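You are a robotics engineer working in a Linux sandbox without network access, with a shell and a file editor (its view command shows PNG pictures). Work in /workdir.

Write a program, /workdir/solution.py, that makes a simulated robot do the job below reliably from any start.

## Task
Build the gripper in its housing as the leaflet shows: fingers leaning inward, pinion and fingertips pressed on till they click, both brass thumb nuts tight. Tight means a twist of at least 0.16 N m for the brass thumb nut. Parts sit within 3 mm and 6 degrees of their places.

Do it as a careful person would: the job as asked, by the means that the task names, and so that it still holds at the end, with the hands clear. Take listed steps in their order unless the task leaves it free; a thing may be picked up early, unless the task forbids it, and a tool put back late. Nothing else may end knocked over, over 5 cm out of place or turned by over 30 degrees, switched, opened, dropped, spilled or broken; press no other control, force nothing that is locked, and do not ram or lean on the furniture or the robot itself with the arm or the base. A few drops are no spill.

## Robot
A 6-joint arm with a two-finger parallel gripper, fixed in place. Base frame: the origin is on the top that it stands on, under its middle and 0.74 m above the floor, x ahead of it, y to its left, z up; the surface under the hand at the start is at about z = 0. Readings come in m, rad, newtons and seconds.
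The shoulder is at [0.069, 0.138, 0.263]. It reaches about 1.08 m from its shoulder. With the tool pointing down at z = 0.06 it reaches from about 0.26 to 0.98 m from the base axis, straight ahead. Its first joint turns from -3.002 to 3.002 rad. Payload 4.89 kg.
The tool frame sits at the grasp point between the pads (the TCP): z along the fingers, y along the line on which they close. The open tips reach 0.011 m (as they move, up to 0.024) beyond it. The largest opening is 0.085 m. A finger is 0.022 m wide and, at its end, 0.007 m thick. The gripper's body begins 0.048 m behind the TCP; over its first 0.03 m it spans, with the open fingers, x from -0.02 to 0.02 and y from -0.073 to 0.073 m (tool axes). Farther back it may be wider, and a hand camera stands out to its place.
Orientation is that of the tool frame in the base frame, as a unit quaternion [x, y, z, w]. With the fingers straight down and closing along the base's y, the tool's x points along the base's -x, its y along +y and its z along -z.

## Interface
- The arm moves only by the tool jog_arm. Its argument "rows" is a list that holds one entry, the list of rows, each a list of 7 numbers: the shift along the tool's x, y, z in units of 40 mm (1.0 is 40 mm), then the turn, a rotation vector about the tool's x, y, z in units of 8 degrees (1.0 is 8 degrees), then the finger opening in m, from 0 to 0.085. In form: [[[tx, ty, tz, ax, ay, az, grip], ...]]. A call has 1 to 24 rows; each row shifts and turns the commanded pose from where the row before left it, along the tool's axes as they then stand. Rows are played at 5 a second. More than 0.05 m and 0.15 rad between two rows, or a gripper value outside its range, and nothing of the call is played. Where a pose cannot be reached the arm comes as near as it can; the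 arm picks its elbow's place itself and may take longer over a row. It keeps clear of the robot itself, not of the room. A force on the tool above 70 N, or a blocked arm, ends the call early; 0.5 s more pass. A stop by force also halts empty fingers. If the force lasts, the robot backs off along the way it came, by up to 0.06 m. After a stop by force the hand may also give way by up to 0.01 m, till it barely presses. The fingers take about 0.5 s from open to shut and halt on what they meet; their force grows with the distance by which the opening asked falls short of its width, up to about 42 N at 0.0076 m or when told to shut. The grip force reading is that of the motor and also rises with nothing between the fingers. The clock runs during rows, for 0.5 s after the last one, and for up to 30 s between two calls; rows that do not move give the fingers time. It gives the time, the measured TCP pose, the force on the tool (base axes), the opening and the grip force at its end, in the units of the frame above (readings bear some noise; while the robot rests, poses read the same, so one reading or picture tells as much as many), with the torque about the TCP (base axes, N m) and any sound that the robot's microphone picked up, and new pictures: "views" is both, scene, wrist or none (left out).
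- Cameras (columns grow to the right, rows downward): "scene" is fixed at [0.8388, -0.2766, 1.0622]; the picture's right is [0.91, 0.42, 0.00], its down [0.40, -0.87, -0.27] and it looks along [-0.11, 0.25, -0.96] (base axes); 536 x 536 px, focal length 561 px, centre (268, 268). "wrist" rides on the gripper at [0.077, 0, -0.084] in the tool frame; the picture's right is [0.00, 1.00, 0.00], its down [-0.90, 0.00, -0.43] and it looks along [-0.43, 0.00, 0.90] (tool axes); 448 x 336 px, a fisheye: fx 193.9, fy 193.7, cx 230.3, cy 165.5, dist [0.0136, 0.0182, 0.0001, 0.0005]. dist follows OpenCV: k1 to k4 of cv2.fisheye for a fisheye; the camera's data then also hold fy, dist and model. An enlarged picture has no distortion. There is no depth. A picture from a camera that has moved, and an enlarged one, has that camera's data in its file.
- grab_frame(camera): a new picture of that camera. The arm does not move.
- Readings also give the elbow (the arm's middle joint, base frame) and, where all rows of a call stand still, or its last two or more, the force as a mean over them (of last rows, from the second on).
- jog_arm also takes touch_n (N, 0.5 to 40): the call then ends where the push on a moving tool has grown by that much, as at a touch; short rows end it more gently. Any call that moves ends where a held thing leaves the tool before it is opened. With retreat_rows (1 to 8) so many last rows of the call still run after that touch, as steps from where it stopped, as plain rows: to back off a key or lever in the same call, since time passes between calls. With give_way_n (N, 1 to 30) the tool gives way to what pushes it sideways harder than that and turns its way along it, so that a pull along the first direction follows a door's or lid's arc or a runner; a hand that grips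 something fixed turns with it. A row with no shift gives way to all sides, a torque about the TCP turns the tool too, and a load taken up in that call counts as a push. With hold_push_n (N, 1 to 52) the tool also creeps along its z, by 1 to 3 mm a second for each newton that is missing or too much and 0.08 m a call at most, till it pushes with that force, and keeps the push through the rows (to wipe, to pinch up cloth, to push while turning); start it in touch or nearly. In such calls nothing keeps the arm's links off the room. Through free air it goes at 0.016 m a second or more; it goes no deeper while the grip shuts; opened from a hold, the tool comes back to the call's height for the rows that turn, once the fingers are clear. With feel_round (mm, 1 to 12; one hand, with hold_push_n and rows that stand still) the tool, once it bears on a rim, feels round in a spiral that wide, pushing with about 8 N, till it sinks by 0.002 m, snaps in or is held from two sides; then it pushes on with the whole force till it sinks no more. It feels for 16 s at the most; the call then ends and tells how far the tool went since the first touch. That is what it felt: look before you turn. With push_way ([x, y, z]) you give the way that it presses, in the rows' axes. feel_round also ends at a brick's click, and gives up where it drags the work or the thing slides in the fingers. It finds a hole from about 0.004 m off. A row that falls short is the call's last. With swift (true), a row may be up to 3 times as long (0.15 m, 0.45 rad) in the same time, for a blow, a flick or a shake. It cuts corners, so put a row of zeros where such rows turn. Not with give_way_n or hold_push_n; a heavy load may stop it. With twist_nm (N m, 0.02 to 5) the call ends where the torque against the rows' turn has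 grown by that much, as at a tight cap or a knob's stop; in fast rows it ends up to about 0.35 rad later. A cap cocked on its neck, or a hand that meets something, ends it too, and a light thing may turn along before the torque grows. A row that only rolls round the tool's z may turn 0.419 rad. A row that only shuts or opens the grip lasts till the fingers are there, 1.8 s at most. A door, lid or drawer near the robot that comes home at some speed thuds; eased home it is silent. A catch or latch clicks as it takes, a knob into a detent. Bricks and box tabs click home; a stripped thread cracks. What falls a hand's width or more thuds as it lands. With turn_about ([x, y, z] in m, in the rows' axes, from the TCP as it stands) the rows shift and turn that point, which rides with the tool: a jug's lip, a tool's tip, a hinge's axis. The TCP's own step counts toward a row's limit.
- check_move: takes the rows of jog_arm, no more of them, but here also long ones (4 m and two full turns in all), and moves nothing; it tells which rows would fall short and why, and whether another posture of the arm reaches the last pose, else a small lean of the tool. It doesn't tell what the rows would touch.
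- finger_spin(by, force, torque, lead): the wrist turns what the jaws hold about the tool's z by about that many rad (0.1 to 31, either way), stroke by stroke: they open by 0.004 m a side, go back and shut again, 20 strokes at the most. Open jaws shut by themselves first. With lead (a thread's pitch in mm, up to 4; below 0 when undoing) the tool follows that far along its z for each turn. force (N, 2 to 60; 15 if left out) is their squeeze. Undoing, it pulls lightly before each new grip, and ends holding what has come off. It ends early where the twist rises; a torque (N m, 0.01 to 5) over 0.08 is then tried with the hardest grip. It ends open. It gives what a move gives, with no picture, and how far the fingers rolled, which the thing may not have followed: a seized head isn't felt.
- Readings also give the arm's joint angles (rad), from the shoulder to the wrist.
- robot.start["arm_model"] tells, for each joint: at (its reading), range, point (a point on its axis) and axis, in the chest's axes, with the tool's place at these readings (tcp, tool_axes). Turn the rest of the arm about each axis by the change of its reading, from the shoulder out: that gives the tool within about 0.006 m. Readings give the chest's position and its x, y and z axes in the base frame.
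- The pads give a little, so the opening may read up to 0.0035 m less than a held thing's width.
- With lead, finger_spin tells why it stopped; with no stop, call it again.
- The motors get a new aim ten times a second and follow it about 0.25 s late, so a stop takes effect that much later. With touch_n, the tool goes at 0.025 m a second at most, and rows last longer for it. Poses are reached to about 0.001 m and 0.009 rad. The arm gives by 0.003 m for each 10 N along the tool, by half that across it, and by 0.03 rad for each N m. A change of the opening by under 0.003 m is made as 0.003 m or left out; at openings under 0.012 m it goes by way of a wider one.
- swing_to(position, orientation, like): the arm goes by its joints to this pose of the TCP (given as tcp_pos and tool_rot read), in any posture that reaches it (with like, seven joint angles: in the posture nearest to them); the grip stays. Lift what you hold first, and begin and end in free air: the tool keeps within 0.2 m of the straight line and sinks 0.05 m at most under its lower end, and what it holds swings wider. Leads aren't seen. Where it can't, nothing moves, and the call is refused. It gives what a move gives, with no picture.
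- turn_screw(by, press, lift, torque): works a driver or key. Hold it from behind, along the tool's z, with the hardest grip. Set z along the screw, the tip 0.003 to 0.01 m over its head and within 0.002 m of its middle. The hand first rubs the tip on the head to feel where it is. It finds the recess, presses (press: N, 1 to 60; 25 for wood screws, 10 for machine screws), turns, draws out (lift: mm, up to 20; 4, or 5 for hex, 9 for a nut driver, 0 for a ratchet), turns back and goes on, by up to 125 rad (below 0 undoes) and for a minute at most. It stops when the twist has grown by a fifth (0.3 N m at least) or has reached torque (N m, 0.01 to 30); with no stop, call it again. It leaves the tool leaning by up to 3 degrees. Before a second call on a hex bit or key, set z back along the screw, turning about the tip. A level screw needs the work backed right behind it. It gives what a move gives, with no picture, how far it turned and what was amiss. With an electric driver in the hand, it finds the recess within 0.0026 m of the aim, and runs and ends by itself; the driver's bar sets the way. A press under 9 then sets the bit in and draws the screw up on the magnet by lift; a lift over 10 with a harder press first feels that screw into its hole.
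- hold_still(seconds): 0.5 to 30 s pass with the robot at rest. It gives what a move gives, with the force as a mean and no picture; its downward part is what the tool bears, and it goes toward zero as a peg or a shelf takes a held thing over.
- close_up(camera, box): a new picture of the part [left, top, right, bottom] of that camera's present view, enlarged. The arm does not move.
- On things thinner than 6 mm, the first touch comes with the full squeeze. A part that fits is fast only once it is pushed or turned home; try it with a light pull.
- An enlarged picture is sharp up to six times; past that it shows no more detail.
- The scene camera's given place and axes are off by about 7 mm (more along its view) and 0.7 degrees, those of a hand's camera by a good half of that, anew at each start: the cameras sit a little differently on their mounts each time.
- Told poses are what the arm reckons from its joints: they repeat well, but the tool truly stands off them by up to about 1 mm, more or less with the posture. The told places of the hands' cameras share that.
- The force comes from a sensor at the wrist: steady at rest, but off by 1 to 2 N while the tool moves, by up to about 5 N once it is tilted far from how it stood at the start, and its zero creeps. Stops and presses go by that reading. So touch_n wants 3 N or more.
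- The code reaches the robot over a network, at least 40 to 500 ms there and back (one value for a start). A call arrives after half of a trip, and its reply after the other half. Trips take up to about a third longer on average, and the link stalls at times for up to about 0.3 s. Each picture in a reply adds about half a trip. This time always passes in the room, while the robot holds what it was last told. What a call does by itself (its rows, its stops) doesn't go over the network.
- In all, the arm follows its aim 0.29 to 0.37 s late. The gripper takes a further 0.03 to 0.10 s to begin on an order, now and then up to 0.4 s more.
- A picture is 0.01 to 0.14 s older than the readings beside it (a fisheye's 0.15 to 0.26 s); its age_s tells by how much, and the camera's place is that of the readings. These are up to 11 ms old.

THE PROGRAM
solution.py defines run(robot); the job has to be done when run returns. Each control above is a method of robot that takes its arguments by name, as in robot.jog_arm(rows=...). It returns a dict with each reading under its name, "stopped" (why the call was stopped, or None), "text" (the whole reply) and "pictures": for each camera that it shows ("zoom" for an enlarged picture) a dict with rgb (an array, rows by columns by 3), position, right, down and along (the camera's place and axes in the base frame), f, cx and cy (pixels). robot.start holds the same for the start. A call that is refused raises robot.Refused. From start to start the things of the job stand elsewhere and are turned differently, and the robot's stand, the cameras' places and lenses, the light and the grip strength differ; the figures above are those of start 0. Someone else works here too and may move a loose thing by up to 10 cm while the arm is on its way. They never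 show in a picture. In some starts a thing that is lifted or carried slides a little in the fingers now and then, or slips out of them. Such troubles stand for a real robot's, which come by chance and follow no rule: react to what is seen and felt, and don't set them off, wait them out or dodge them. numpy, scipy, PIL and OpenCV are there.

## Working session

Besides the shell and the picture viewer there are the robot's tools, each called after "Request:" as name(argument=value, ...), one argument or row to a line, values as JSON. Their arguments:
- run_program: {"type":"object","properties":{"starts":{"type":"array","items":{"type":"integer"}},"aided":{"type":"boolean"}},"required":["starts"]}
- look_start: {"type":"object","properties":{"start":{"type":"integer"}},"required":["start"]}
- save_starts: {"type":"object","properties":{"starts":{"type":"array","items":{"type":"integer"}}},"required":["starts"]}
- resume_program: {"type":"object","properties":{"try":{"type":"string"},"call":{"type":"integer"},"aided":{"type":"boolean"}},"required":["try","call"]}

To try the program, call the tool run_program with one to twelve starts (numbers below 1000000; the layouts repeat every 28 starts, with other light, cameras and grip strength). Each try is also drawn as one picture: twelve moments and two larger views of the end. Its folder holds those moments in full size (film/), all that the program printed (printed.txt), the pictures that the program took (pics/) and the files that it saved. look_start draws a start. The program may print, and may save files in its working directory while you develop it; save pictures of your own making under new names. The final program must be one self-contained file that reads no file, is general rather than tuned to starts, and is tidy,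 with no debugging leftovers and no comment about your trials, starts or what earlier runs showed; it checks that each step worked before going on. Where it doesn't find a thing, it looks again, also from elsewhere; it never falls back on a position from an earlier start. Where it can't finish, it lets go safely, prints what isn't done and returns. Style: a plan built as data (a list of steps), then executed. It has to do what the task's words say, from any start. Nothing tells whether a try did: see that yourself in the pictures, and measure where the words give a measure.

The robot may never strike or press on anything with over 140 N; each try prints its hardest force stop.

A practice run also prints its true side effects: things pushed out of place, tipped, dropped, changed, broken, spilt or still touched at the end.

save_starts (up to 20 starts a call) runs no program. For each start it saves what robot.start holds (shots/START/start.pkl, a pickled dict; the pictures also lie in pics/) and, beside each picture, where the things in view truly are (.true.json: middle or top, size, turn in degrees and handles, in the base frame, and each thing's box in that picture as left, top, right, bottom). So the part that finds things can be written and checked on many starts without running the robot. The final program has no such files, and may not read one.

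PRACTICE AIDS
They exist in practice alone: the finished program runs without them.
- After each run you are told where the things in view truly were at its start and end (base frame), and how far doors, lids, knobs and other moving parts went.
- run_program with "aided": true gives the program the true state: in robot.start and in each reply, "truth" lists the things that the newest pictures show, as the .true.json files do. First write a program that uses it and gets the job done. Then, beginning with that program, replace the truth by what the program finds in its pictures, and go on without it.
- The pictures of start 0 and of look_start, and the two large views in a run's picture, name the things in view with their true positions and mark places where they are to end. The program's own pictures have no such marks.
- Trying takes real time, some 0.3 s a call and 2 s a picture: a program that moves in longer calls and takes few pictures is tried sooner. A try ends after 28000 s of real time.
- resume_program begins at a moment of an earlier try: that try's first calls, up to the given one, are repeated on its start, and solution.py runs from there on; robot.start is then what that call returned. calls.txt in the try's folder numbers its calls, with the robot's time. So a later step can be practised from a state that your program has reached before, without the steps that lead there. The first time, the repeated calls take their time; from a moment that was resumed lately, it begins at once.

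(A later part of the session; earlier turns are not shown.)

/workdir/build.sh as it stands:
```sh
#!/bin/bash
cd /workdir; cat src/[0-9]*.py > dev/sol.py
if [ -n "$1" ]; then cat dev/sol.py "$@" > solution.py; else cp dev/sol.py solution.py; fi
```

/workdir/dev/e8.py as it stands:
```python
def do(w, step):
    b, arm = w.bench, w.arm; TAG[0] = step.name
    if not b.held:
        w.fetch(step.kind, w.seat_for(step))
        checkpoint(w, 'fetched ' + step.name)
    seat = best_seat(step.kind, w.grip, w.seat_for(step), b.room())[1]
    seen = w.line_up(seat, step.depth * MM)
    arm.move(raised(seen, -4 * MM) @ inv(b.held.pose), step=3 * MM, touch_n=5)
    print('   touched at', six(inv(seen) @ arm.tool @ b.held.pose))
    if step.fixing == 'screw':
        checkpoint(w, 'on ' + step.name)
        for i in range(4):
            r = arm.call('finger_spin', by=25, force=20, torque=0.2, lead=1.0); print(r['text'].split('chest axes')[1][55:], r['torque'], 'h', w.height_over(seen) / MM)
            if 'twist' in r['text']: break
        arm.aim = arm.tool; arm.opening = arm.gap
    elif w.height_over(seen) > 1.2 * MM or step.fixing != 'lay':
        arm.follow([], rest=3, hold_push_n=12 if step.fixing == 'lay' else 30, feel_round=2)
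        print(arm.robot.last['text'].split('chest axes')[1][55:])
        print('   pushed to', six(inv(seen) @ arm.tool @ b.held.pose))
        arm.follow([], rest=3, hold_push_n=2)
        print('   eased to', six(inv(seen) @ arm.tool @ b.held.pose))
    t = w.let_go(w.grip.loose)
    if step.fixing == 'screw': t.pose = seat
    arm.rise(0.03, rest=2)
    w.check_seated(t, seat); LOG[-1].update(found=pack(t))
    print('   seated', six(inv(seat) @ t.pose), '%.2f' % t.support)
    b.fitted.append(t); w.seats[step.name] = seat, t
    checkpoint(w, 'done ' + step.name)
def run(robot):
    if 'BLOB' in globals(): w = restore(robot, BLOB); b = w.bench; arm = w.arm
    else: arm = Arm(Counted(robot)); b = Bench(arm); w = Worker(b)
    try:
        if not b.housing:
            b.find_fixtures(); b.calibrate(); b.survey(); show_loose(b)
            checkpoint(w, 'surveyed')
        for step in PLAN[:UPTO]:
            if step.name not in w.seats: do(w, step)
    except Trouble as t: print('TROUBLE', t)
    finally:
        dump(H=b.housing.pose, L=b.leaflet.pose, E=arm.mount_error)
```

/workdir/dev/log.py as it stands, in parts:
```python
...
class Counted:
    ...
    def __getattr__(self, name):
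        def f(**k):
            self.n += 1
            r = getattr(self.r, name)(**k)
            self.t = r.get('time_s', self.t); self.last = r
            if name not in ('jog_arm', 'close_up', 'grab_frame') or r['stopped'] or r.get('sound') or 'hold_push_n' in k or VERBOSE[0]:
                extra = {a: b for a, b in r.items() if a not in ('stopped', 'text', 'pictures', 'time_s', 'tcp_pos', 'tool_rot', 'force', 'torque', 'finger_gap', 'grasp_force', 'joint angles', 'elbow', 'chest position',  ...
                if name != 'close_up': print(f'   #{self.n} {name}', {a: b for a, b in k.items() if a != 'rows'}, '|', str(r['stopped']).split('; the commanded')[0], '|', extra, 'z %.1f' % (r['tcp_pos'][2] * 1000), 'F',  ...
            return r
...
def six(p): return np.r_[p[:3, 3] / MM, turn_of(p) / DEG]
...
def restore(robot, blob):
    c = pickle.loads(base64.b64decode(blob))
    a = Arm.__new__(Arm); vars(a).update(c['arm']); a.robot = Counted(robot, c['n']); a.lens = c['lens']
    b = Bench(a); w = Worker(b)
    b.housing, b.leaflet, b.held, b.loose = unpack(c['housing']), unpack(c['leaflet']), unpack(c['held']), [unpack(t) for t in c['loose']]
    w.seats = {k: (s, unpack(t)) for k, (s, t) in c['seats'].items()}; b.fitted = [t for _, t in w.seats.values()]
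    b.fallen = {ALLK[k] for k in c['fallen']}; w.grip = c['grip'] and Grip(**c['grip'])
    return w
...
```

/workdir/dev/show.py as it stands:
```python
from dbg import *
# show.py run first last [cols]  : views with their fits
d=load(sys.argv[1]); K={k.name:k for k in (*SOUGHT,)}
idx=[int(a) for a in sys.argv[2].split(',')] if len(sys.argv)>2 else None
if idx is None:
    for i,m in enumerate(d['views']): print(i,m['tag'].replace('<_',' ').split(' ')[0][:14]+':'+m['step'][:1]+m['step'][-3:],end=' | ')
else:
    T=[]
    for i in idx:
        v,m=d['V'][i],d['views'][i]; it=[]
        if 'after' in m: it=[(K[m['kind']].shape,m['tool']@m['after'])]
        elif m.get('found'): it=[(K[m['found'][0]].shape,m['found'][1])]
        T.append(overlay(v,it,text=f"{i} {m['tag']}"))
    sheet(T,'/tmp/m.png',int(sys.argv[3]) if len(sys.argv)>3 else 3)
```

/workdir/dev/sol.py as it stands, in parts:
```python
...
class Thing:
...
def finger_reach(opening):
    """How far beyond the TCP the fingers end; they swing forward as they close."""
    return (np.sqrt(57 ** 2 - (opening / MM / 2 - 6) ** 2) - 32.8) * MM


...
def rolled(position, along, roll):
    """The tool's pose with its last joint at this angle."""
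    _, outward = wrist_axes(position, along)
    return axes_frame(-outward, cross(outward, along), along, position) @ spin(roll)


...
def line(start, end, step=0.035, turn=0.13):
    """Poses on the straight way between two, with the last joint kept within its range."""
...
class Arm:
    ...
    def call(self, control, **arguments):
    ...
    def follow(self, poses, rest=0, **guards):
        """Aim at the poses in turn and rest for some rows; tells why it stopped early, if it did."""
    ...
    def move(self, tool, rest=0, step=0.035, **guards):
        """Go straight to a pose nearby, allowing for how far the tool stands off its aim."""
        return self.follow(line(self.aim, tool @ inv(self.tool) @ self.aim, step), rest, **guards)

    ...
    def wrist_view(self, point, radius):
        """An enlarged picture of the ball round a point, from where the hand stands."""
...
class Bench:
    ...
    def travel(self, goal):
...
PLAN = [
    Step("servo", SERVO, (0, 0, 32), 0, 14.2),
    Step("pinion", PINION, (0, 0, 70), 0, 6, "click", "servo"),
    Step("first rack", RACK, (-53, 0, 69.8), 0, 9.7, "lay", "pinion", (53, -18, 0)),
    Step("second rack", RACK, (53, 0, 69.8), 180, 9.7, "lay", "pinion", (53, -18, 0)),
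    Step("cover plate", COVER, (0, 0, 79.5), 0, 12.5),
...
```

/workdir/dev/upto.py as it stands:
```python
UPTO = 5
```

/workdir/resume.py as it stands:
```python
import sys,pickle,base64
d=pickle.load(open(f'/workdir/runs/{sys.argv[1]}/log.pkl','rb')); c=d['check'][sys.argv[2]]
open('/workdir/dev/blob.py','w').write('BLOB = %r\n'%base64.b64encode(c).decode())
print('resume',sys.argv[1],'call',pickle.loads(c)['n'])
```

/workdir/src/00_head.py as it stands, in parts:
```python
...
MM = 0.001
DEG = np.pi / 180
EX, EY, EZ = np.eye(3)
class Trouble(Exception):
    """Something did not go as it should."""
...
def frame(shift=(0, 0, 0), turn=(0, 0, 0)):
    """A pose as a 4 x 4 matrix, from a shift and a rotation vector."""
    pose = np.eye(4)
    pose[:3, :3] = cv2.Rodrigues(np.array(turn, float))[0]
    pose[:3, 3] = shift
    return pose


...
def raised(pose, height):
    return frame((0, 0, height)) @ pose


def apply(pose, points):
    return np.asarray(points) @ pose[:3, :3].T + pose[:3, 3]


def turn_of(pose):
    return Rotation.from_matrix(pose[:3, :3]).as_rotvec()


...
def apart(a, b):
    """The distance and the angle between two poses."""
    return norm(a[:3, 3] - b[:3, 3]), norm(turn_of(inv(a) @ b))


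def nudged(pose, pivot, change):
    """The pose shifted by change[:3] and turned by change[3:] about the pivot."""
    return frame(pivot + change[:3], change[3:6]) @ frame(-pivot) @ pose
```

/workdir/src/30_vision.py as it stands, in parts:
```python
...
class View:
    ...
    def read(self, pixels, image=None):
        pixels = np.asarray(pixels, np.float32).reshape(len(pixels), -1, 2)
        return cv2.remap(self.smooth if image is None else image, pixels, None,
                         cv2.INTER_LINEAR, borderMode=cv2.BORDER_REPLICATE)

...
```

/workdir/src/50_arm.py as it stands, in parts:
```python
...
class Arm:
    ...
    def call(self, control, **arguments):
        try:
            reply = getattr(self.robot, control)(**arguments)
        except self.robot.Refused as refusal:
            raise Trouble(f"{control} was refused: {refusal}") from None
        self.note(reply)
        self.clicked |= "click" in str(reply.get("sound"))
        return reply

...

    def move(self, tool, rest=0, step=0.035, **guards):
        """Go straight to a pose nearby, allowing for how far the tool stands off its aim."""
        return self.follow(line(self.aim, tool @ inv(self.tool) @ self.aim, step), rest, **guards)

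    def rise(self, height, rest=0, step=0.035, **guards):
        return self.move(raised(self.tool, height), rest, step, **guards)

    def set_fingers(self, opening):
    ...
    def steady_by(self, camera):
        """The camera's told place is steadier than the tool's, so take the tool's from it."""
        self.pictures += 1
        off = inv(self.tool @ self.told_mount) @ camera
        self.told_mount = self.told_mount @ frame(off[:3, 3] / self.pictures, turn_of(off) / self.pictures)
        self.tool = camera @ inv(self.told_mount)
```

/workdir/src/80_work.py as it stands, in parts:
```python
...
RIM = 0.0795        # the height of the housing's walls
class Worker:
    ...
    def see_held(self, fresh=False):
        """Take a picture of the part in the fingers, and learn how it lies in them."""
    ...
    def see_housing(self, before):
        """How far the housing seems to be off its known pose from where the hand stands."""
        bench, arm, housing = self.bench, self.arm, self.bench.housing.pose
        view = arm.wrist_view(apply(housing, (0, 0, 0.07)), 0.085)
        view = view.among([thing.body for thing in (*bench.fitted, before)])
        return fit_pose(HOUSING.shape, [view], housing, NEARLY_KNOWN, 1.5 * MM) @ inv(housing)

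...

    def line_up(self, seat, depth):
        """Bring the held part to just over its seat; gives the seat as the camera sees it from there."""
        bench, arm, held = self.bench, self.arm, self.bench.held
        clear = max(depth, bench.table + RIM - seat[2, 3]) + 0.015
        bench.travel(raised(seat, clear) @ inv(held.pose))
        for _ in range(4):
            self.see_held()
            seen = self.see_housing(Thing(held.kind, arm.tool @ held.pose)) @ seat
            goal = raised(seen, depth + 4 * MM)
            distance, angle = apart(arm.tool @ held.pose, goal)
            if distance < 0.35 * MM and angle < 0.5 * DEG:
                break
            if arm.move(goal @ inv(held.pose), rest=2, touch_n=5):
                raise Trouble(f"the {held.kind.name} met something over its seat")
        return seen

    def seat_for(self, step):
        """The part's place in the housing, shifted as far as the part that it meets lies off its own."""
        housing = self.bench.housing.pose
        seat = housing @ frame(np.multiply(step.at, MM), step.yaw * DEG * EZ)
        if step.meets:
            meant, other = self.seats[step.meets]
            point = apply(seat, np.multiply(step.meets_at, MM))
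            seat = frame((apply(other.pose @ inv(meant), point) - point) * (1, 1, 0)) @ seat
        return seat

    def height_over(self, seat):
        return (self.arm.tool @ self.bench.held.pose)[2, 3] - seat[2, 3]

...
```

```bash
cd /workdir && python3 - <<'EOF'
p='/workdir/dev/e8.py'; s=open(p).read()
a=s.index("    elif w.height_over"); b=s.index("    t = w.let_go")
s=s[:a]+'''    else:
        if w.height_over(seen) > 2.5 * MM:
            arm.follow([], rest=3, hold_push_n=12, feel_round=2)
            print('   felt to', six(inv(seen) @ arm.tool @ b.held.pose))
        if step.fixing != 'lay':
            for f in (10, 20, 30):
                arm.follow([], rest=4, hold_push_n=f)
                print('   pushed to', six(inv(seen) @ arm.tool @ b.held.pose))
            arm.follow([], rest=3, hold_push_n=2)
            print('   eased to', six(inv(seen) @ arm.tool @ b.held.pose))
'''+s[b:]
open(p,'w').write(s)
p='/workdir/src/80_work.py'; s=open(p).read()
s=s.replace('''            distance, angle = apart(arm.tool @ held.pose, goal)
            if distance < 0.35 * MM and angle < 0.5 * DEG:
''','''            off = inv(goal) @ arm.tool @ held.pose
            print("   off", six(off), "aim-tool", six(inv(arm.tool) @ arm.aim))
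            if norm(off[:2, 3]) < 0.3 * MM and abs(off[2, 3]) < 2 * MM and norm(turn_of(off)) < 0.5 * DEG:
''')
open(p,'w').write(s)
EOF
python3 resume.py 018_start8 "fetched pinion"; echo "UPTO = 6" > dev/upto.py; ./build.sh dev/log.py dev/upto.py dev/blob.py dev/e8.py; python3 -c "import solution"
```

```text
resume 018_start8 call 87
```

Request:
resume_program(
  try="018_start8",
  call=87,
)

```text
start 8: the program ran to its end; ended at 602 s after 149 calls; force stops 0; side effects: none; picture: runs/019_start8/film.png
truly, at the start (base frame, m): servo middle [0.573, -0.185, 0.022], turned -48.0 degrees; toothed rack middle [0.743, 0.135, 0.016], turned 19.0 degrees; gripper finger middle [0.76, -0.048, 0.032], turned -69.0 degrees; toothed rack middle [0.873, -0.154, 0.016], turned 96.0 degrees; gripper finger middle [0.625, 0.1, 0.032], turned -5.0 degrees; cover plate middle [0.861, 0.01, 0.009], turned 170.0 degrees; pinion middle [0.588, -0.119, 0.005], turned 111.0 degrees; fingertip middle [0.814, -0.11, 0.008], turned -147.0 degrees; fingertip middle [0.625, -0.038, 0.008], turned 19.0 degrees; brass thumb nut middle [0.887, 0.11, 0.007], turned -132.0 degrees; brass thumb nut middle [0.952, -0.032, 0.007], turned -110.0 degrees
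truly, at the end (base frame, m): servo middle [0.72, 0.03, 0.054], turned -1.0 degrees; toothed rack middle [0.73, 0.04, 0.086], turned 180.0 degrees; gripper finger middle [0.76, -0.048, 0.032], turned -69.0 degrees; toothed rack middle [0.69, 0.02, 0.086], turned -1.0 degrees; gripper finger middle [0.625, 0.1, 0.032], turned -5.0 degrees; cover plate middle [0.711, 0.029, 0.089], turned 180.0 degrees; fingertip middle [0.814, -0.11, 0.008], turned -147.0 degrees; fingertip middle [0.625, -0.038, 0.008], turned 19.0 degrees; brass thumb nut middle [0.71, 0.076, 0.091], turned -176.0 degrees; brass thumb nut middle [0.952, -0.032, 0.007], turned -110.0 degrees; leaflet middle [0.701, 0.313, 0.133], turned -1.0 degrees
8 -0.32 -0.26  0.    0.02 -0.06]
   housing [ 0.34 -0.12 -0.16 -0.    0.01  0.03]
   seated [-0.42  0.28  0.06  0.16  0.29 -0.04] 0.87
== done cover plate call 202 t 400.7 cpu 20
   inspect thumb nut q 0.76 -> ('0.82', array([886.82, 111.42,   7.46]), 'up 1.00', 'yaw -4')
   held [-0.25  0.03 -0.08 -0.02  0.36  0.02] q 0.79 gap 22.0
== fetched first thumb nut call 211 t 419.6 cpu 22
   held [ 0.  0.  0. -0.  0. -0.] q 0.73 gap 22.0
   housing [-0.35  0.11 -0.81  0.01  0.02  0.01]
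   off [-0.7   0.26 11.14 -0.32  0.27 -0.07] aim-tool [-0.9  -0.36 -0.65 -0.32 -0.29 -0.07]
   held [ 0.  0.  0. -0.  0. -0.] q 0.70 gap 22.0
   housing [-0.13  0.22 -0.81 -0.    0.02 -0.03]
   off [ 0.31  0.39  0.54  0.18  0.14 -0.04] aim-tool [-0.35 -0.87 -0.14 -0.15 -0.42 -0.14]
   held [ 0.  0.  0. -0.  0. -0.] q 0.68 gap 22.0
   housing [-0.11  0.21 -0.81  0.    0.02 -0.04]
   off [ 0.29  0.37 -0.65  0.17  0.13 -0.03] aim-tool [ 0.03 -1.16 -0.79  0.03 -0.55 -0.18]
   held [ 0.  0.  0. -0.  0. -0.] q 0.73 gap 22.0
   housing [-0.11  0.15 -0.8   0.01  0.01  0.  ]
   off [-0.79 -0.5   0.24 -0.43 -0.25 -0.07] aim-tool [-0.89 -0.78 -0.51 -0.4  -0.29 -0.21]
   #225 jog_arm {'touch_n': 5} | stopped in row 4: the force on the tool changed by as much as was asked | {} z 116.5 F [0.1, 0.5, 0.4] gap 22.0
   touched at [ 0.75 -0.49  5.7   0.07  0.01 -0.07]
== on first thumb nut call 225 t 437.7 cpu 24
   #226 finger_spin {'by': 25, 'force': 20, 'torque': 0.2, 'lead': 1.0} | None | {'mean force': [-0.2, 0.14, 0.37], 'fingers rolled': 17.977, 'strokes': 7} z 113.8 F [-0.1, 0.2, 0.3] gap 33.6
ingers rolled: 17.977
strokes: 7 [-0.01, -0.01, -0.02] h 2.9993909870682787
   #227 finger_spin {'by': 25, 'force': 20, 'torque': 0.2, 'lead': 1.0} | None | {'mean force': [0.12, 0.0, -0.19], 'fingers rolled': 18.85, 'strokes': 7} z 110.1 F [0.1, 0.0, -0.2] gap 32.4
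ingers rolled: 18.85
strokes: 7 [0.01, 0.01, 0.01] h -0.7016671759588339
   #228 finger_spin {'by': 25, 'force': 20, 'torque': 0.2, 'lead': 1.0} | the twist at the wrist rose to the torque asked for | {'mean force': [-0.09, 0.12, 0.16], 'fingers rolled': 1.431, 'strokes': 3} z 110.1 F [-0.2, 0.3, 0.2] gap 31.6
ingers rolled: 1.431
strokes: 3
stopped: the twist at the wrist rose to the torque asked for [-0.01, -0.02, -0.01] h -0.6992550645394113
   housing [-0.16 -0.02 -0.86  0.01  0.01  0.04]
   housing [-0.03 -0.09 -0.52  0.03  0.    0.01]
   seated [-0.09  0.21  0.33  0.57  0.2  -0.  ] 0.77
== done first thumb nut call 236 t 599.4 cpu 25
```

```bash
cd /workdir; cut -c1-230 runs/019_start8/printed.txt | grep -v "^   held \[ *-\?0\. \|^   housing" | head -70
```

```text
   off [-2.09 -0.39 15.03 -0.06  0.29  0.42] aim-tool [-1.6   0.38 -0.31 -0.09 -0.3   0.38]
   off [ 0.52 -0.78 -0.02 -0.04 -0.34 -0.05] aim-tool [-0.98  0.81 -0.33 -0.07  0.05  0.33]
   off [-0.33 -0.08 -0.09 -0.03  0.37 -0.06] aim-tool [-1.24  1.16 -0.42 -0.17 -0.32  0.3 ]
   off [ 0.56  0.6  -0.14 -0.04 -0.34 -0.06] aim-tool [-0.92  0.31 -0.84 -0.15  0.03  0.23]
   #101 jog_arm {'touch_n': 5} | stopped in row 5: the force on the tool changed by as much as was asked | {} z 96.8 F [-0.1, 0.0, 1.1] gap 39.2
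   touched at [-0.17  0.14  1.52  0.01 -0.42 -0.11]
   #102 jog_arm {'hold_push_n': 10} | None | {'mean force': [-2.75, 0.1, 8.53]} z 96.5 F [-3.3, 0.1, 9.7] gap 39.2
   pushed to [ 0.06  0.3   1.22  0.01 -0.42 -0.11]
   #103 jog_arm {'hold_push_n': 20} | None | {'mean force': [-3.86, -0.75, 16.84], 'heard': 'snap'} z 95.2 F [-4.4, -1.1, 17.9] gap 39.2
   pushed to [ 0.48 -0.1  -0.08  0.14 -0.6  -0.11]
   #104 jog_arm {'hold_push_n': 30} | None | {'mean force': [-6.72, 0.12, 24.07]} z 91.5 F [-7.5, -0.3, 27.3] gap 39.2
   pushed to [ 0.43  0.16 -3.78  0.46 -0.66 -0.03]
   #105 jog_arm {'hold_push_n': 2} | None | {'mean force': [-1.82, 0.22, 7.86]} z 91.6 F [-0.4, 0.4, 3.4] gap 39.2
   eased to [ 0.39  0.16 -3.68  0.24 -0.54 -0.03]
   seated [-0.39 -0.69 -4.01 -0.29 -0.71 -0.08] 0.26
== done pinion call 113 t 250.7 cpu 3
   inspect rack q 0.77 -> ('0.76', array([ 873.06, -152.75,   16.95]), 'up 1.00', 'yaw 96')
   held [-1.15  0.03  0.18 -0.11 -0.51  0.02] q 0.68 gap 12.0
== fetched first rack call 123 t 276.0 cpu 6
   off [ 0.23  1.01 12.8   0.38  0.28  0.45] aim-tool [-0.31 -0.27  0.88 -0.29 -0.39  0.38]
   off [-0.05  0.23  0.28  0.09 -0.15 -0.2 ] aim-tool [-0.6  -0.09  0.97 -0.13 -0.47  0.19]
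   #130 jog_arm {'touch_n': 5} | stopped in row 4: the force on the tool changed by as much as was asked | {} z 115.5 F [-0.2, 0.1, 1.0] gap 12.0
   touched at [ 0.23 -0.88  8.37 -0.49 -0.04 -0.26]
   #131 jog_arm {'hold_push_n': 12, 'feel_round': 2} | stopped in row 3: it sank and bears again, or is held from two sides | {'mean force': [-1.21, 0.27, 6.46], 'the tool went since the first touch': [-0.0002, 0.0, -0.0082]} z 10
   felt to [ 0.29 -1.26 -0.43 -0.74  0.04 -0.26]
   seated [ 0.3   0.22 -0.19 -0.35  0.02 -0.72] 0.73
== done first rack call 139 t 300.2 cpu 8
   inspect rack q 0.66 -> ('0.68', array([743.52, 136.19,  16.96]), 'up 1.00', 'yaw 18')
   held [-0.96  0.15  0.45 -0.01  0.29 -0.36] q 0.59 gap 12.0
== fetched second rack call 148 t 324.2 cpu 13
   off [ 0.57 -1.04 10.94 -0.03 -0.27 -0.18] aim-tool [ 0.84 -0.01 -0.81  0.24 -0.   -0.24]
   off [-0.28 -0.33 -0.02  0.26  0.08  0.32] aim-tool [ 1.59  0.37 -0.87  0.16 -0.27  0.07]
   off [ 0.33  0.15 -0.12 -0.44 -0.05 -0.19] aim-tool [ 0.92 -0.02 -0.93  0.2   0.17 -0.1 ]
   held [-0.05  0.07  0.18 -0.05 -0.07  0.16] q 0.83 gap 12.0
   off [-0.18 -0.42 -0.38  0.16  0.06 -0.33] aim-tool [ 1.59  0.26 -1.26  0.1  -0.05 -0.28]
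   #163 jog_arm {'touch_n': 5} | stopped in row 7: the force on the tool changed by as much as was asked | {} z 107.6 F [0.1, 0.0, 1.1] gap 12.0
   touched at [-0.33  0.4  -0.71 -0.08 -0.24  0.13]
   seated [-0.42  0.51  0.19  0.23  0.18 -0.14] 0.79
== done second rack call 171 t 354.6 cpu 15
   inspect cover plate q 0.91 -> ('0.64', array([860.72,  10.95,   9.2 ]), 'up 1.00', 'yaw -10')
   held [-0.65  0.01  0.85 -0.02 -0.11  0.08] q 0.75 gap 16.0
== fetched cover plate call 180 t 374.6 cpu 17
   off [-0.27  1.24 10.85  0.23 -0.07 -0.09] aim-tool [-0.43 -1.05 -0.56  0.23  0.06 -0.1 ]
   off [ 0.2  -0.28  0.36  0.25 -0.08 -0.06] aim-tool [-0.41 -0.58 -0.2   0.47  0.14 -0.17]
   off [-0.59  0.16  0.   -0.18  0.21 -0.07] aim-tool [-0.78 -0.72 -0.23  0.3  -0.07 -0.23]
   off [ 0.2  -0.47 -0.3  -0.17  0.21 -0.09] aim-tool [-0.25 -0.28 -0.42  0.12 -0.28 -0.31]
   #194 jog_arm {'touch_n': 5} | stopped in row 7: the force on the tool changed by as much as was asked | {} z 111.8 F [0.3, 0.3, 0.5] gap 16.0
   touched at [-0.06 -0.35 -0.27 -0.12 -0.55 -0.12]
   seated [-0.42  0.28  0.06  0.16  0.29 -0.04] 0.87
== done cover plate call 202 t 400.7 cpu 20
   inspect thumb nut q 0.76 -> ('0.82', array([886.82, 111.42,   7.46]), 'up 1.00', 'yaw -4')
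   held [-0.25  0.03 -0.08 -0.02  0.36  0.02] q 0.79 gap 22.0
== fetched first thumb nut call 211 t 419.6 cpu 22
   off [-0.7   0.26 11.14 -0.32  0.27 -0.07] aim-tool [-0.9  -0.36 -0.65 -0.32 -0.29 -0.07]
   off [ 0.31  0.39  0.54  0.18  0.14 -0.04] aim-tool [-0.35 -0.87 -0.14 -0.15 -0.42 -0.14]
   off [ 0.29  0.37 -0.65  0.17  0.13 -0.03] aim-tool [ 0.03 -1.16 -0.79  0.03 -0.55 -0.18]
   off [-0.79 -0.5   0.24 -0.43 -0.25 -0.07] aim-tool [-0.89 -0.78 -0.51 -0.4  -0.29 -0.21]
   #225 jog_arm {'touch_n': 5} | stopped in row 4: the force on the tool changed by as much as was asked | {} z 116.5 F [0.1, 0.5, 0.4] gap 22.0
   touched at [ 0.75 -0.49  5.7   0.07  0.01 -0.07]
== on first thumb nut call 225 t 437.7 cpu 24
   #226 finger_spin {'by': 25, 'force': 20, 'torque': 0.2, 'lead': 1.0} | None | {'mean force': [-0.2, 0.14, 0.37], 'fingers rolled': 17.977, 'strokes': 7} z 113.8 F [-0.1, 0.2, 0.3] gap 33.6
ingers rolled: 17.977
strokes: 7 [-0.01, -0.01, -0.02] h 2.9993909870682787
   #227 finger_spin {'by': 25, 'force': 20, 'torque': 0.2, 'lead': 1.0} | None | {'mean force': [0.12, 0.0, -0.19], 'fingers rolled': 18.85, 'strokes': 7} z 110.1 F [0.1, 0.0, -0.2] gap 32.4
ingers rolled: 18.85
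strokes: 7 [0.01, 0.01, 0.01] h -0.7016671759588339
   #228 finger_spin {'by': 25, 'force': 20, 'torque': 0.2, 'lead': 1.0} | the twist at the wrist rose to the torque asked for | {'mean force': [-0.09, 0.12, 0.16], 'fingers rolled': 1.431, 'strokes': 3} z 110.1 F [-0.2, 0.3, 0.2] 
ingers rolled: 1.431
strokes: 3
stopped: the twist at the wrist rose to the torque asked for [-0.01, -0.02, -0.01] h -0.6992550645394113
```

```bash
cd /workdir && head -2 runs/019_start8/calls.txt; tail -16 runs/019_start8/calls.txt
cat > dev/e9.py <<'EOF'
def run(robot):
    w = restore(robot, BLOB); b = w.bench; arm = w.arm
    seat, nut = w.seats['first thumb nut']; P = seat[:3, 3]
    tool = rolled(P + (0.030) * EZ, -EZ, 0)
    tool[2, 3] = seat[2, 3] + 0.0055 + finger_reach(0.022)
    arm.opening = 0.033
    b.travel(raised(tool, 0.03))
    def off():
        arm.wrist_view(P, 0.02); return six(inv(arm.aim) @ arm.tool)
    base = raised(tool, 0.03); rng = np.random.default_rng(0)
    for mode in ('plain', 'runup', 'runup2'):
        print(mode)
        for i in range(6):
            goal = base @ frame(rng.normal(0, .4 * MM, 3), rng.normal(0, .3 * DEG, 3))
            if mode == 'plain': arm.follow([goal], rest=2)
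            if mode == 'runup': arm.follow([raised(goal, 0.008), raised(goal, 0.008), raised(goal, 0.004), goal], rest=2)
            if mode == 'runup2':
                up = raised(goal, 0.008) @ frame((2 * MM, 2 * MM, 0), (DEG, DEG, 1.5 * DEG))
                arm.follow([up, up, raised(goal, 0.004), goal], rest=2)
            print(off())
        arm.follow([raised(arm.aim, -0.003 * k) for k in range(1, 4)], rest=2, touch_n=5); print('down', off())
    arm.move(tool, touch_n=5)
    for tq in (0.2, 0.25, 0.3, 0.4, 0.5):
        r = arm.call('finger_spin', by=1.5, force=40, torque=tq, lead=1.0)
EOF
python3 resume.py 019_start8 "done first thumb nut"; ./build.sh dev/log.py dev/blob.py dev/e9.py; python3 -c "import solution"
```

```text
1 0.2 s grab_frame
2 12.6 s jog_arm
221 432.9 s jog_arm
222 433.3 s close_up
223 434.0 s close_up
224 435.9 s jog_arm
225 437.7 s jog_arm
226 498.6 s finger_spin
227 567.4 s finger_spin
228 589.6 s finger_spin
229 591.2 s jog_arm
230 592.8 s jog_arm
231 593.1 s close_up
232 593.8 s close_up
233 599.4 s jog_arm
234 599.8 s close_up
235 600.4 s close_up
236 601.2 s close_up
resume 019_start8 call 236
```

Request:
resume_program(
  try="019_start8",
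  call=236,
)

```text
start 8: the program ran to its end; ended at 721 s after 50 calls; force stops 0; side effects: none; picture: runs/020_start8/film.png
truly, at the start (base frame, m): servo middle [0.573, -0.185, 0.022], turned -48.0 degrees; toothed rack middle [0.743, 0.135, 0.016], turned 19.0 degrees; gripper finger middle [0.76, -0.048, 0.032], turned -69.0 degrees; toothed rack middle [0.873, -0.154, 0.016], turned 96.0 degrees; gripper finger middle [0.625, 0.1, 0.032], turned -5.0 degrees; cover plate middle [0.861, 0.01, 0.009], turned 170.0 degrees; pinion middle [0.588, -0.119, 0.005], turned 111.0 degrees; fingertip middle [0.814, -0.11, 0.008], turned -147.0 degrees; fingertip middle [0.625, -0.038, 0.008], turned 19.0 degrees; brass thumb nut middle [0.887, 0.11, 0.007], turned -132.0 degrees; brass thumb nut middle [0.952, -0.032, 0.007], turned -110.0 degrees
truly, at the end (base frame, m): servo middle [0.72, 0.03, 0.054], turned -1.0 degrees; toothed rack middle [0.73, 0.04, 0.086], turned 180.0 degrees; gripper finger middle [0.76, -0.048, 0.032], turned -69.0 degrees; toothed rack middle [0.69, 0.02, 0.086], turned -1.0 degrees; gripper finger middle [0.625, 0.1, 0.032], turned -5.0 degrees; cover plate middle [0.711, 0.029, 0.089], turned 180.0 degrees; fingertip middle [0.814, -0.11, 0.008], turned -147.0 degrees; fingertip middle [0.625, -0.038, 0.008], turned 19.0 degrees; brass thumb nut middle [0.71, 0.076, 0.091], turned 172.0 degrees; brass thumb nut middle [0.952, -0.032, 0.007], turned -110.0 degrees; leaflet middle [0.701, 0.313, 0.133], turned -1.0 degrees; roller middle [1.07, -0.06, 0.008], turned 0.0 degrees; roller middle [1.093, -0.015, 0.008], turned 0.0 degrees; roller middle [1.115, -0.06, 0.008], turned 0.0 degrees
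plain
[-0.31  0.69 -0.63 -0.18  0.34 -0.  ]
[-0.62  0.14  0.17 -0.2   0.11  0.09]
[-0.11  0.08  0.49 -0.36  0.09  0.2 ]
[-0.15  0.07 -0.02 -0.31 -0.06 -0.02]
[-0.49  0.57  0.44  0.12  0.33  0.05]
[-0.67  0.41  0.18 -0.32  0.12 -0.02]
down [-0.68  0.21 -0.21 -0.32  0.12 -0.02]
runup
[-0.15  0.3  -0.27 -0.35  0.13  0.14]
[-0.1   0.5  -0.11 -0.13 -0.13  0.02]
[-0.32  0.47 -0.14 -0.29  0.09 -0.1 ]
[-0.4   0.32 -0.1  -0.18  0.27  0.3 ]
[-0.39  0.18 -0.43 -0.08  0.26  0.16]
[-0.24  0.07 -0.12  0.01  0.09 -0.12]
down [-0.5   0.32 -0.51 -0.    0.11 -0.12]
runup2
[-0.61  0.6   0.09 -0.18  0.3   0.02]
[-0.36  0.5  -0.59 -0.3   0.11 -0.11]
[-0.58  0.41  0.15 -0.15  0.15  0.13]
[-0.26  0.42  0.12 -0.21  0.19  0.  ]
[ 0.06  0.56 -0.35  0.    0.09  0.05]
[ 0.07  0.74 -0.04 -0.06  0.37  0.14]
down [ 0.24  0.83 -0.47 -0.06  0.35  0.12]
   #282 finger_spin {'by': 1.5, 'force': 40, 'torque': 0.2, 'lead': 1.0} | the twist at the wrist rose to the torque asked for | {'mean force': [-0.14, -0.14, -0.12], 'fingers rolled': 0.157, 'strokes': 2} z 114.3 F [-0.2, -0.2, 0.0] gap 33.6
   #283 finger_spin {'by': 1.5, 'force': 40, 'torque': 0.25, 'lead': 1.0} | the twist at the wrist rose to the torque asked for | {'mean force': [0.19, 0.05, 0.01], 'fingers rolled': 0.017, 'strokes': 2} z 114.5 F [0.1, 0.1, 0.0] gap 31.6
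   #284 finger_spin {'by': 1.5, 'force': 40, 'torque': 0.3, 'lead': 1.0} | the twist at the wrist rose to the torque asked for | {'mean force': [0.1, 0.22, -0.07], 'fingers rolled': 0.017, 'strokes': 2} z 114.5 F [0.1, 0.1, 0.0] gap 31.6
   #285 finger_spin {'by': 1.5, 'force': 40, 'torque': 0.4, 'lead': 1.0} | the twist at the wrist rose to the torque asked for | {'mean force': [-0.01, 0.38, -0.22], 'fingers rolled': 0.0, 'strokes': 2} z 114.7 F [0.0, 0.5, -0.2] gap 32.0
   #286 finger_spin {'by': 1.5, 'force': 40, 'torque': 0.5, 'lead': 1.0} | None | {'mean force': [-0.18, -0.12, -0.29], 'fingers rolled': 1.501, 'strokes': 2} z 114.4 F [-0.1, -0.2, -0.2] gap 32.0
```

```bash
cd /workdir; cut -c1-250 runs/020_start8/printed.txt | head -24
```

```text
plain
[-0.31  0.69 -0.63 -0.18  0.34 -0.  ]
[-0.62  0.14  0.17 -0.2   0.11  0.09]
[-0.11  0.08  0.49 -0.36  0.09  0.2 ]
[-0.15  0.07 -0.02 -0.31 -0.06 -0.02]
[-0.49  0.57  0.44  0.12  0.33  0.05]
[-0.67  0.41  0.18 -0.32  0.12 -0.02]
down [-0.68  0.21 -0.21 -0.32  0.12 -0.02]
runup
[-0.15  0.3  -0.27 -0.35  0.13  0.14]
[-0.1   0.5  -0.11 -0.13 -0.13  0.02]
[-0.32  0.47 -0.14 -0.29  0.09 -0.1 ]
[-0.4   0.32 -0.1  -0.18  0.27  0.3 ]
[-0.39  0.18 -0.43 -0.08  0.26  0.16]
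[-0.24  0.07 -0.12  0.01  0.09 -0.12]
down [-0.5   0.32 -0.51 -0.    0.11 -0.12]
runup2
[-0.61  0.6   0.09 -0.18  0.3   0.02]
[-0.36  0.5  -0.59 -0.3   0.11 -0.11]
[-0.58  0.41  0.15 -0.15  0.15  0.13]
[-0.26  0.42  0.12 -0.21  0.19  0.  ]
[ 0.06  0.56 -0.35  0.    0.09  0.05]
[ 0.07  0.74 -0.04 -0.06  0.37  0.14]
down [ 0.24  0.83 -0.47 -0.06  0.35  0.12]
```

```bash
cd /workdir && sed -i 's/self.clicked |= "click" in str(reply.get("sound"))/self.clicked |= any(sound in str(reply.get("heard")) for sound in ("snap", "click"))/' src/50_arm.py && sed -i "s/or r.get('sound')/or r.get('heard')/" dev/log.py && python3 - <<'EOF'
p='/workdir/src/80_work.py'; s=open(p).read()
a=s.index('    def line_up'); b=s.index('    def seat_for')
s=s[:a]+'''    def line_up(self, seat, depth):
        """Bring the held part to just over its seat; gives the seat as the camera sees it from there."""
        bench, arm, held = self.bench, self.arm, self.bench.held
        corners = held.kind.shape.corners
        bench.travel(raised(seat, max(depth, bench.table + RIM - seat[2, 3]) + 0.015) @ inv(held.pose))
        for tries in range(5):
            self.see_held()
            seen = self.see_housing(Thing(held.kind, arm.tool @ held.pose)) @ seat
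            goal = raised(seen, depth + 3 * MM)
            off = apply(arm.tool @ held.pose, corners) - apply(goal, corners)
            print("   off", six(inv(goal) @ arm.tool @ held.pose), "%.2f" % (abs(off[:, :2]).max() / MM))
            if tries and norm(off[:, :2], axis=1).max() < (0.35 + 0.1 * tries) * MM:
                break
            tool = part_way(arm.tool, goal @ inv(held.pose), 0.7 if tries else 1)
            above = raised(tool, max(0, off[:, 2].mean()) + 5 * MM)
            if arm.move(above) or arm.move(tool, rest=2, touch_n=5):
                raise Trouble(f"the {held.kind.name} met something over its seat")
        return seen

'''+s[b:]
open(p,'w').write(s)
p='/workdir/src/00_head.py'; s=open(p).read()
s=s.replace('''def nudged(''','''def part_way(start, end, share):
    step = inv(start) @ end
    return start @ frame(share * step[:3, 3], share * turn_of(step))


def nudged(''')
open(p,'w').write(s)
p='/workdir/src/50_arm.py'; s=open(p).read()
s=s.replace('''        off = inv(self.tool @ self.told_mount) @ camera
        self.told_mount = self.told_mount @ frame(off[:3, 3] / self.pictures, turn_of(off) / self.pictures)
''','''        self.told_mount = part_way(self.told_mount, inv(self.tool) @ camera, 1 / self.pictures)
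''')
s=s.replace('''    def move(self, tool, rest=0, step=0.035, **guards):
        """Go straight to a pose nearby, allowing for how far the tool stands off its aim."""
        return self.follow(line(self.aim, tool @ inv(self.tool) @ self.aim, step), rest, **guards)

    def rise(self, height, rest=0, step=0.035, **guards):
        return self.move(raised(self.tool, height), rest, step, **guards)
''','''    def move(self, *tools, rest=0, step=0.035, **guards):
        """Go straight through some poses nearby, allowing for how far the tool stands off its aim."""
        aims = [self.aim, *(tool @ inv(self.tool) @ self.aim for tool in tools)]
        return self.follow([pose for a, b in zip(aims, aims[1:]) for pose in line(a, b, step)], rest, **guards)

    def rise(self, height, **options):
        return self.move(raised(self.tool, height), **options)
''')
open(p,'w').write(s)
p='/workdir/src/80_work.py'; s=open(p).read()
s=s.replace("if arm.move(above) or arm.move(tool, rest=2, touch_n=5):","if arm.move(above, above, tool, rest=2, touch_n=5):")
open(p,'w').write(s)
p='/workdir/dev/e8.py'; s=open(p).read()
s=s.replace("for f in (10, 20, 30):","for f in (8, 12, 16, 20, 24):\n                if arm.clicked or w.height_over(seen) < -1.5 * MM: break").replace("    seen = w.line_up","    arm.clicked = False\n    seen = w.line_up").replace("for step in PLAN[:UPTO]:","for step in STEPS:")
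open(p,'w').write(s)
EOF
echo "STEPS = PLAN[7:]" > dev/upto.py; ./build.sh dev/log.py dev/upto.py dev/blob.py dev/e8.py; python3 -c "import solution"
```

```text
(no output)
```

Request:
resume_program(
  try="019_start8",
  call=236,
)

```text
start 8: the program ran to its end; ended at 972 s after 190 calls; force stops 0; side effects: none; picture: runs/021_start8/film.png
truly, at the start (base frame, m): servo middle [0.573, -0.185, 0.022], turned -48.0 degrees; toothed rack middle [0.743, 0.135, 0.016], turned 19.0 degrees; gripper finger middle [0.76, -0.048, 0.032], turned -69.0 degrees; toothed rack middle [0.873, -0.154, 0.016], turned 96.0 degrees; gripper finger middle [0.625, 0.1, 0.032], turned -5.0 degrees; cover plate middle [0.861, 0.01, 0.009], turned 170.0 degrees; pinion middle [0.588, -0.119, 0.005], turned 111.0 degrees; fingertip middle [0.814, -0.11, 0.008], turned -147.0 degrees; fingertip middle [0.625, -0.038, 0.008], turned 19.0 degrees; brass thumb nut middle [0.887, 0.11, 0.007], turned -132.0 degrees; brass thumb nut middle [0.952, -0.032, 0.007], turned -110.0 degrees
truly, at the end (base frame, m): servo middle [0.72, 0.03, 0.054], turned -1.0 degrees; toothed rack middle [0.731, 0.041, 0.086], turned -180.0 degrees; gripper finger middle [0.66, 0.03, 0.11], turned 1.0 degrees; toothed rack middle [0.69, 0.019, 0.086], turned 0.0 degrees; gripper finger middle [0.761, 0.031, 0.11], turned 179.0 degrees; cover plate middle [0.711, 0.029, 0.089], turned 180.0 degrees; fingertip middle [0.666, 0.03, 0.146], turned -179.0 degrees; fingertip middle [0.755, 0.031, 0.146], turned -180.0 degrees; brass thumb nut middle [0.71, 0.076, 0.091], turned -176.0 degrees; brass thumb nut middle [0.952, -0.032, 0.007], turned -110.0 degrees; leaflet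 middle [0.701, 0.313, 0.133], turned -1.0 degrees; roller middle [1.07, -0.06, 0.008], turned 0.0 degrees; roller middle [1.093, -0.015, 0.008], turned 0.0 degrees; roller middle [1.115, -0.06, 0.008], turned 0.0 degrees; roller middle [1.138, -0.015, 0.008], turned 0.0 degrees; lobed disc middle [1.15, 0.08, 0.01], turned 12.0 degrees
 -1.32  0.2  -0.26  0.97]
   #360 jog_arm {'hold_push_n': 2} | None | {'mean force': [-0.34, 0.33, 2.24]} z 165.6 F [-0.4, 0.2, 2.7] gap 18.8
   eased to [ 1.82 -0.08 -1.32  0.2  -0.26  0.97]
   housing [-0.37 -0.12 -0.34 -0.    0.04  0.04]
   housing [-0.36  0.06  0.45 -0.   -0.02  0.03]
   seated [ 1.4   0.79 -1.39  0.73 -4.56  0.93] 0.57
== done first fingertip call 368 t 849.7 cpu 31
   inspect fingertip q 0.33 -> ('0.79', array([624.67, -37.48,   9.01]), 'up -0.00', 'yaw -117')
   held [ 1.62 -0.3  -2.17 -0.07 -2.21 -0.08] q 0.63 gap 18.4
   held [ 0.  0.  0.  0. -0.  0.] q 0.75 gap 18.4
   #383 jog_arm {'touch_n': 3} | stopped in row 6: the force on the tool changed by as much as was asked | {} z 28.0 F [-0.9, 0.3, 1.2] gap 18.4
   inspect fingertip q 0.70 -> ('0.71', array([620.9 , -88.17,   9.01]), 'up 0.00', 'yaw 116')
   held [-2.5   0.26  3.54 -0.04 -1.58  0.27] q 0.83 gap 18.4
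   held [ 0.  0.  0.  0. -0. -0.] q 0.88 gap 18.4
   #398 jog_arm {'touch_n': 3} | stopped in row 7: the force on the tool changed by as much as was asked | {} z 33.4 F [-1.8, 0.6, 1.5] gap 18.4
   inspect fingertip q 0.39 -> ('0.60', array([617.4 , -86.88,  12.36]), 'up 1.00', 'yaw -19')
   held [-0.88 -0.02  0.07 -0.02 -1.16  0.1 ] q 0.73 gap 18.4
== fetched second fingertip call 409 t 938.7 cpu 41
   held [ 0.  0.  0. -0. -0.  0.] q 0.87 gap 18.8
   housing [ 0.1   0.08  0.04 -0.    0.01  0.04]
   off [-1.91  1.05 12.69  0.12 -0.1   0.09] 1.94
   held [ 0.  0.  0. -0. -0.  0.] q 0.85 gap 18.8
   housing [ 0.3   0.1  -0.3  -0.    0.01  0.03]
   off [-0.17 -0.12  0.15  0.12 -0.1   0.09] 0.23
   #416 jog_arm {'touch_n': 5} | stopped in row 5: the force on the tool changed by as much as was asked | {} z 171.6 F [-0.3, -0.1, 1.7] gap 18.8
   touched at [ 0.28 -0.63  5.26  0.12 -0.22  0.06]
   #417 jog_arm {'hold_push_n': 12, 'feel_round': 2} | stopped in row 3: it sank and bears again, or is held from two sides | {'mean force': [-1.01, -0.26, 7.54], 'the tool went since the first touch': [0.0008, 0.0001, -0.0061], 'heard': 'snap'} z 165.2 F [-0.2, 0.2, 2.1] gap 18.8
   felt to [ 1.58 -0.53 -1.14 -0.22 -0.57  0.29]
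   #418 jog_arm {'hold_push_n': 2} | None | {'mean force': [-0.37, 0.17, 2.36]} z 165.2 F [-0.4, 0.2, 3.0] gap 18.8
   eased to [ 1.42 -0.53 -1.14 -0.22 -0.45  0.4 ]
   housing [ 0.35  0.07 -0.16 -0.    0.01  0.03]
   housing [ 0.34  0.24  0.23 -0.01  0.   -0.  ]
   seated [ 2.75  0.18 -1.38 -0.06 -4.91  0.4 ] 0.65
== done second fingertip call 426 t 970.1 cpu 43
```

```bash
cd /workdir; cut -c1-230 runs/021_start8/printed.txt | grep -v "^   held \[ *-\?0\. \|^   housing" | head -70
```

```text
   inspect finger q 0.77 -> ('0.90', array([760.18, -47.67,  32.91]), 'up 1.00', 'yaw -69')
   held [-0.06  0.05  1.14  0.06  1.65 -0.04] q 0.72 gap 18.8
== fetched first finger call 245 t 621.6 cpu 5
   off [ 0.9   0.21 12.07  0.1   0.17 -0.13] 1.12
   off [-0.65  0.14  0.15  0.1   0.14 -0.12] 0.67
   off [ 0.14  0.51 -0.16 -0.2  -0.26  0.34] 0.81
   off [-0.37 -0.36  0.34  0.09  0.15 -0.14] 0.49
   #258 jog_arm {'touch_n': 5} | stopped in row 11: the force on the tool changed by as much as was asked | {} z 140.2 F [-0.3, 0.3, 0.8] gap 18.8
   touched at [-0.48 -0.56 -1.67  0.03  0.05 -0.14]
   #259 jog_arm {'hold_push_n': 2} | None | {'mean force': [-0.39, 0.23, 1.79]} z 140.2 F [-0.6, 0.3, 2.6] gap 18.8
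   eased to [-0.48 -0.56 -1.67  0.03  0.05 -0.14]
   seated [-0.77 -0.04 -0.9  -0.09  0.14 -0.12] 0.84
== done first finger call 267 t 650.4 cpu 7
   inspect finger q 0.70 -> ('0.74', array([624.51, 101.34,  32.91]), 'up 1.00', 'yaw -5')
   held [ 0.59  0.01 -0.22  0.12 -0.33  0.09] q 0.75 gap 8.0
   held [ 0.17 -0.08 -0.87 -0.02 -0.13  0.03] q 0.73 gap 8.0
   #280 jog_arm {'touch_n': 3} | stopped in row 7: the force on the tool changed by as much as was asked | {} z 81.0 F [0.2, 0.0, 0.4] gap 8.0
   inspect finger q 0.66 -> ('0.79', array([530.36,  62.06,  32.91]), 'up 1.00', 'yaw -101')
   held [1.24 0.03 0.02 0.05 0.3  0.05] q 0.83 gap 19.2
== fetched second finger call 291 t 709.7 cpu 21
   off [ 0.53 -2.13 12.07  0.2   0.02  0.18] 2.30
   off [0.25 0.69 0.28 0.21 0.02 0.18] 0.72
   off [-0.18 -0.55 -0.06 -0.49 -0.11  0.18] 0.58
   off [-0.18  0.19 -0.02  0.21 -0.   -0.31] 0.24
   #304 jog_arm {'touch_n': 5} | stopped in row 4: the force on the tool changed by as much as was asked | {} z 164.8 F [-0.6, 0.0, 0.8] gap 18.8
   touched at [-0.34  0.58 23.92  0.19  0.14 -0.34]
   #305 jog_arm {'hold_push_n': 12, 'feel_round': 2} | stopped in row 3: it sank and bears again, or is held from two sides | {'mean force': [-0.99, -0.02, 5.98], 'the tool went since the first touch': [-0.0005, 0.0005, -0.0238]} 
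   felt to [ 0.5  -0.28 -0.22 -0.15 -0.21  0.12]
   #306 jog_arm {'hold_push_n': 8} | None | {'mean force': [-1.57, 0.18, 6.44]} z 140.5 F [-1.5, 0.2, 6.7] gap 18.8
   pushed to [ 0.2  -0.18 -0.42 -0.15 -0.21  0.12]
   #307 jog_arm {'hold_push_n': 12} | None | {'mean force': [-2.93, 0.21, 11.6]} z 140.4 F [-3.3, 0.5, 13.0] gap 18.8
   pushed to [-0.5  -0.18 -0.52 -0.15 -0.21  0.12]
   #308 jog_arm {'hold_push_n': 16} | None | {'mean force': [-2.53, -0.48, 15.11]} z 140.3 F [-2.5, -0.8, 16.7] gap 18.8
   pushed to [-0.75 -0.38 -0.59 -0.15  0.02  0.12]
   #309 jog_arm {'hold_push_n': 20} | None | {'mean force': [-2.28, 0.18, 18.99]} z 140.3 F [-1.7, 1.0, 18.9] gap 18.8
   pushed to [-0.88 -0.43 -0.58 -0.38  0.14  0.12]
   #310 jog_arm {'hold_push_n': 24} | None | {'mean force': [-3.82, 0.23, 23.38]} z 140.2 F [-3.5, 1.1, 25.1] gap 18.8
   pushed to [-1.08 -0.33 -0.68 -0.38  0.14  0.12]
   #311 jog_arm {'hold_push_n': 2} | None | {'mean force': [-0.5, 0.31, 7.4]} z 140.8 F [-0.6, 0.4, 2.8] gap 18.8
   eased to [-0.03 -0.28 -0.1  -0.15 -0.09  0.12]
   seated [-1.07 -0.75 -0.6  -0.1   0.5  -0.01] 0.76
== done second finger call 319 t 752.2 cpu 23
   inspect fingertip q 0.61 -> ('0.80', array([ 813.61, -108.59,    9.01]), 'up -0.00', 'yaw 26')
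   held [  9.62  -0.07 -11.37  -0.02   5.82   0.  ] q 0.74 gap 18.4
   #333 jog_arm {'touch_n': 3} | stopped in row 2: the force on the tool changed by as much as was asked | {} z 36.1 F [-0.1, 1.0, 1.1] gap 18.4
   inspect fingertip q 0.65 -> ('0.58', array([799.55, -89.12,  12.36]), 'up 1.00', 'yaw 40')
   held [-0.12 -0.01  0.29  0.01 -1.3  -0.03] q 0.78 gap 18.4
== fetched first fingertip call 345 t 811.1 cpu 29
   off [ 0.57  0.37 11.55 -0.23  0.72 -0.2 ] 0.90
   off [-0.43  0.32  0.49 -0.15  0.   -0.2 ] 0.46
   off [-0.21  0.63  0.42  0.27 -0.3   0.33] 0.68
   off [ 0.36 -0.35 -0.2  -0.11  0.03 -0.14] 0.39
   #358 jog_arm {'touch_n': 5} | stopped in row 5: the force on the tool changed by as much as was asked | {} z 172.5 F [0.2, 0.4, 1.4] gap 18.8
   touched at [ 0.95 -1.08  5.58 -0.15 -0.14 -0.06]
   #359 jog_arm {'hold_push_n': 12, 'feel_round': 2} | stopped in row 3: it sank and bears again, or is held from two sides | {'mean force': [0.42, 0.18, 7.37], 'the tool went since the first touch': [0.0008, 0.0002, -0.0062], 'he
   felt to [ 1.72  0.02 -1.32  0.2  -0.26  0.97]
   #360 jog_arm {'hold_push_n': 2} | None | {'mean force': [-0.34, 0.33, 2.24]} z 165.6 F [-0.4, 0.2, 2.7] gap 18.8
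   eased to [ 1.82 -0.08 -1.32  0.2  -0.26  0.97]
   seated [ 1.4   0.79 -1.39  0.73 -4.56  0.93] 0.57
== done first fingertip call 368 t 849.7 cpu 31
   inspect fingertip q 0.33 -> ('0.79', array([624.67, -37.48,   9.01]), 'up -0.00', 'yaw -117')
   held [ 1.62 -0.3  -2.17 -0.07 -2.21 -0.08] q 0.63 gap 18.4
   #383 jog_arm {'touch_n': 3} | stopped in row 6: the force on the tool changed by as much as was asked | {} z 28.0 F [-0.9, 0.3, 1.2] gap 18.4
   inspect fingertip q 0.70 -> ('0.71', array([620.9 , -88.17,   9.01]), 'up 0.00', 'yaw 116')
   held [-2.5   0.26  3.54 -0.04 -1.58  0.27] q 0.83 gap 18.4
   #398 jog_arm {'touch_n': 3} | stopped in row 7: the force on the tool changed by as much as was asked | {} z 33.4 F [-1.8, 0.6, 1.5] gap 18.4
   inspect fingertip q 0.39 -> ('0.60', array([617.4 , -86.88,  12.36]), 'up 1.00', 'yaw -19')
   held [-0.88 -0.02  0.07 -0.02 -1.16  0.1 ] q 0.73 gap 18.4
== fetched second fingertip call 409 t 938.7 cpu 41
   off [-1.91  1.05 12.69  0.12 -0.1   0.09] 1.94
```

```bash
cd /workdir/dev && python3 show.py 021_start8 | tr '|' '\n' | grep -n "tip" | grep -v "see_housing" | cut -d: -f2- | tr '\n' '|'
```

```text
 39 look<inspect:ftip | 40 inspect:ftip | 41 take<fetch:ftip | 42 see_held:ftip | 43 see_held:ftip | 44 look<inspect:ftip | 45 inspect:ftip | 46 take<fetch:ftip | 47 see_held:ftip | 48 see_held:ftip | 50 see_held:ftip | 52 see_held:ftip | 54 see_held:ftip | 57 check_seated<d:ftip | 58 look<check_sea:ftip | 60 check_seated<d:ftip | 61 look<inspect:stip | 62 inspect:stip | 63 take<fetch:stip | 64 see_held:stip | 65 see_held:stip | 66 look<inspect:stip | 67 inspect:stip | 68 take<fetch:stip | 69 see_held:stip | 70 see_held:stip | 71 look<inspect:stip | 72 inspect:stip | 73 take<fetch:stip | 74 see_held:stip | 75 see_held:stip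 | 77 see_held:stip | 80 check_seated<d:stip | 81 look<check_sea:stip | 83 check_seated<d:stip |
```

```bash
cd /workdir/dev && python3 show.py 021_start8 40,41,42,45,46,47,57,60,69
```

```text
(no output)
```

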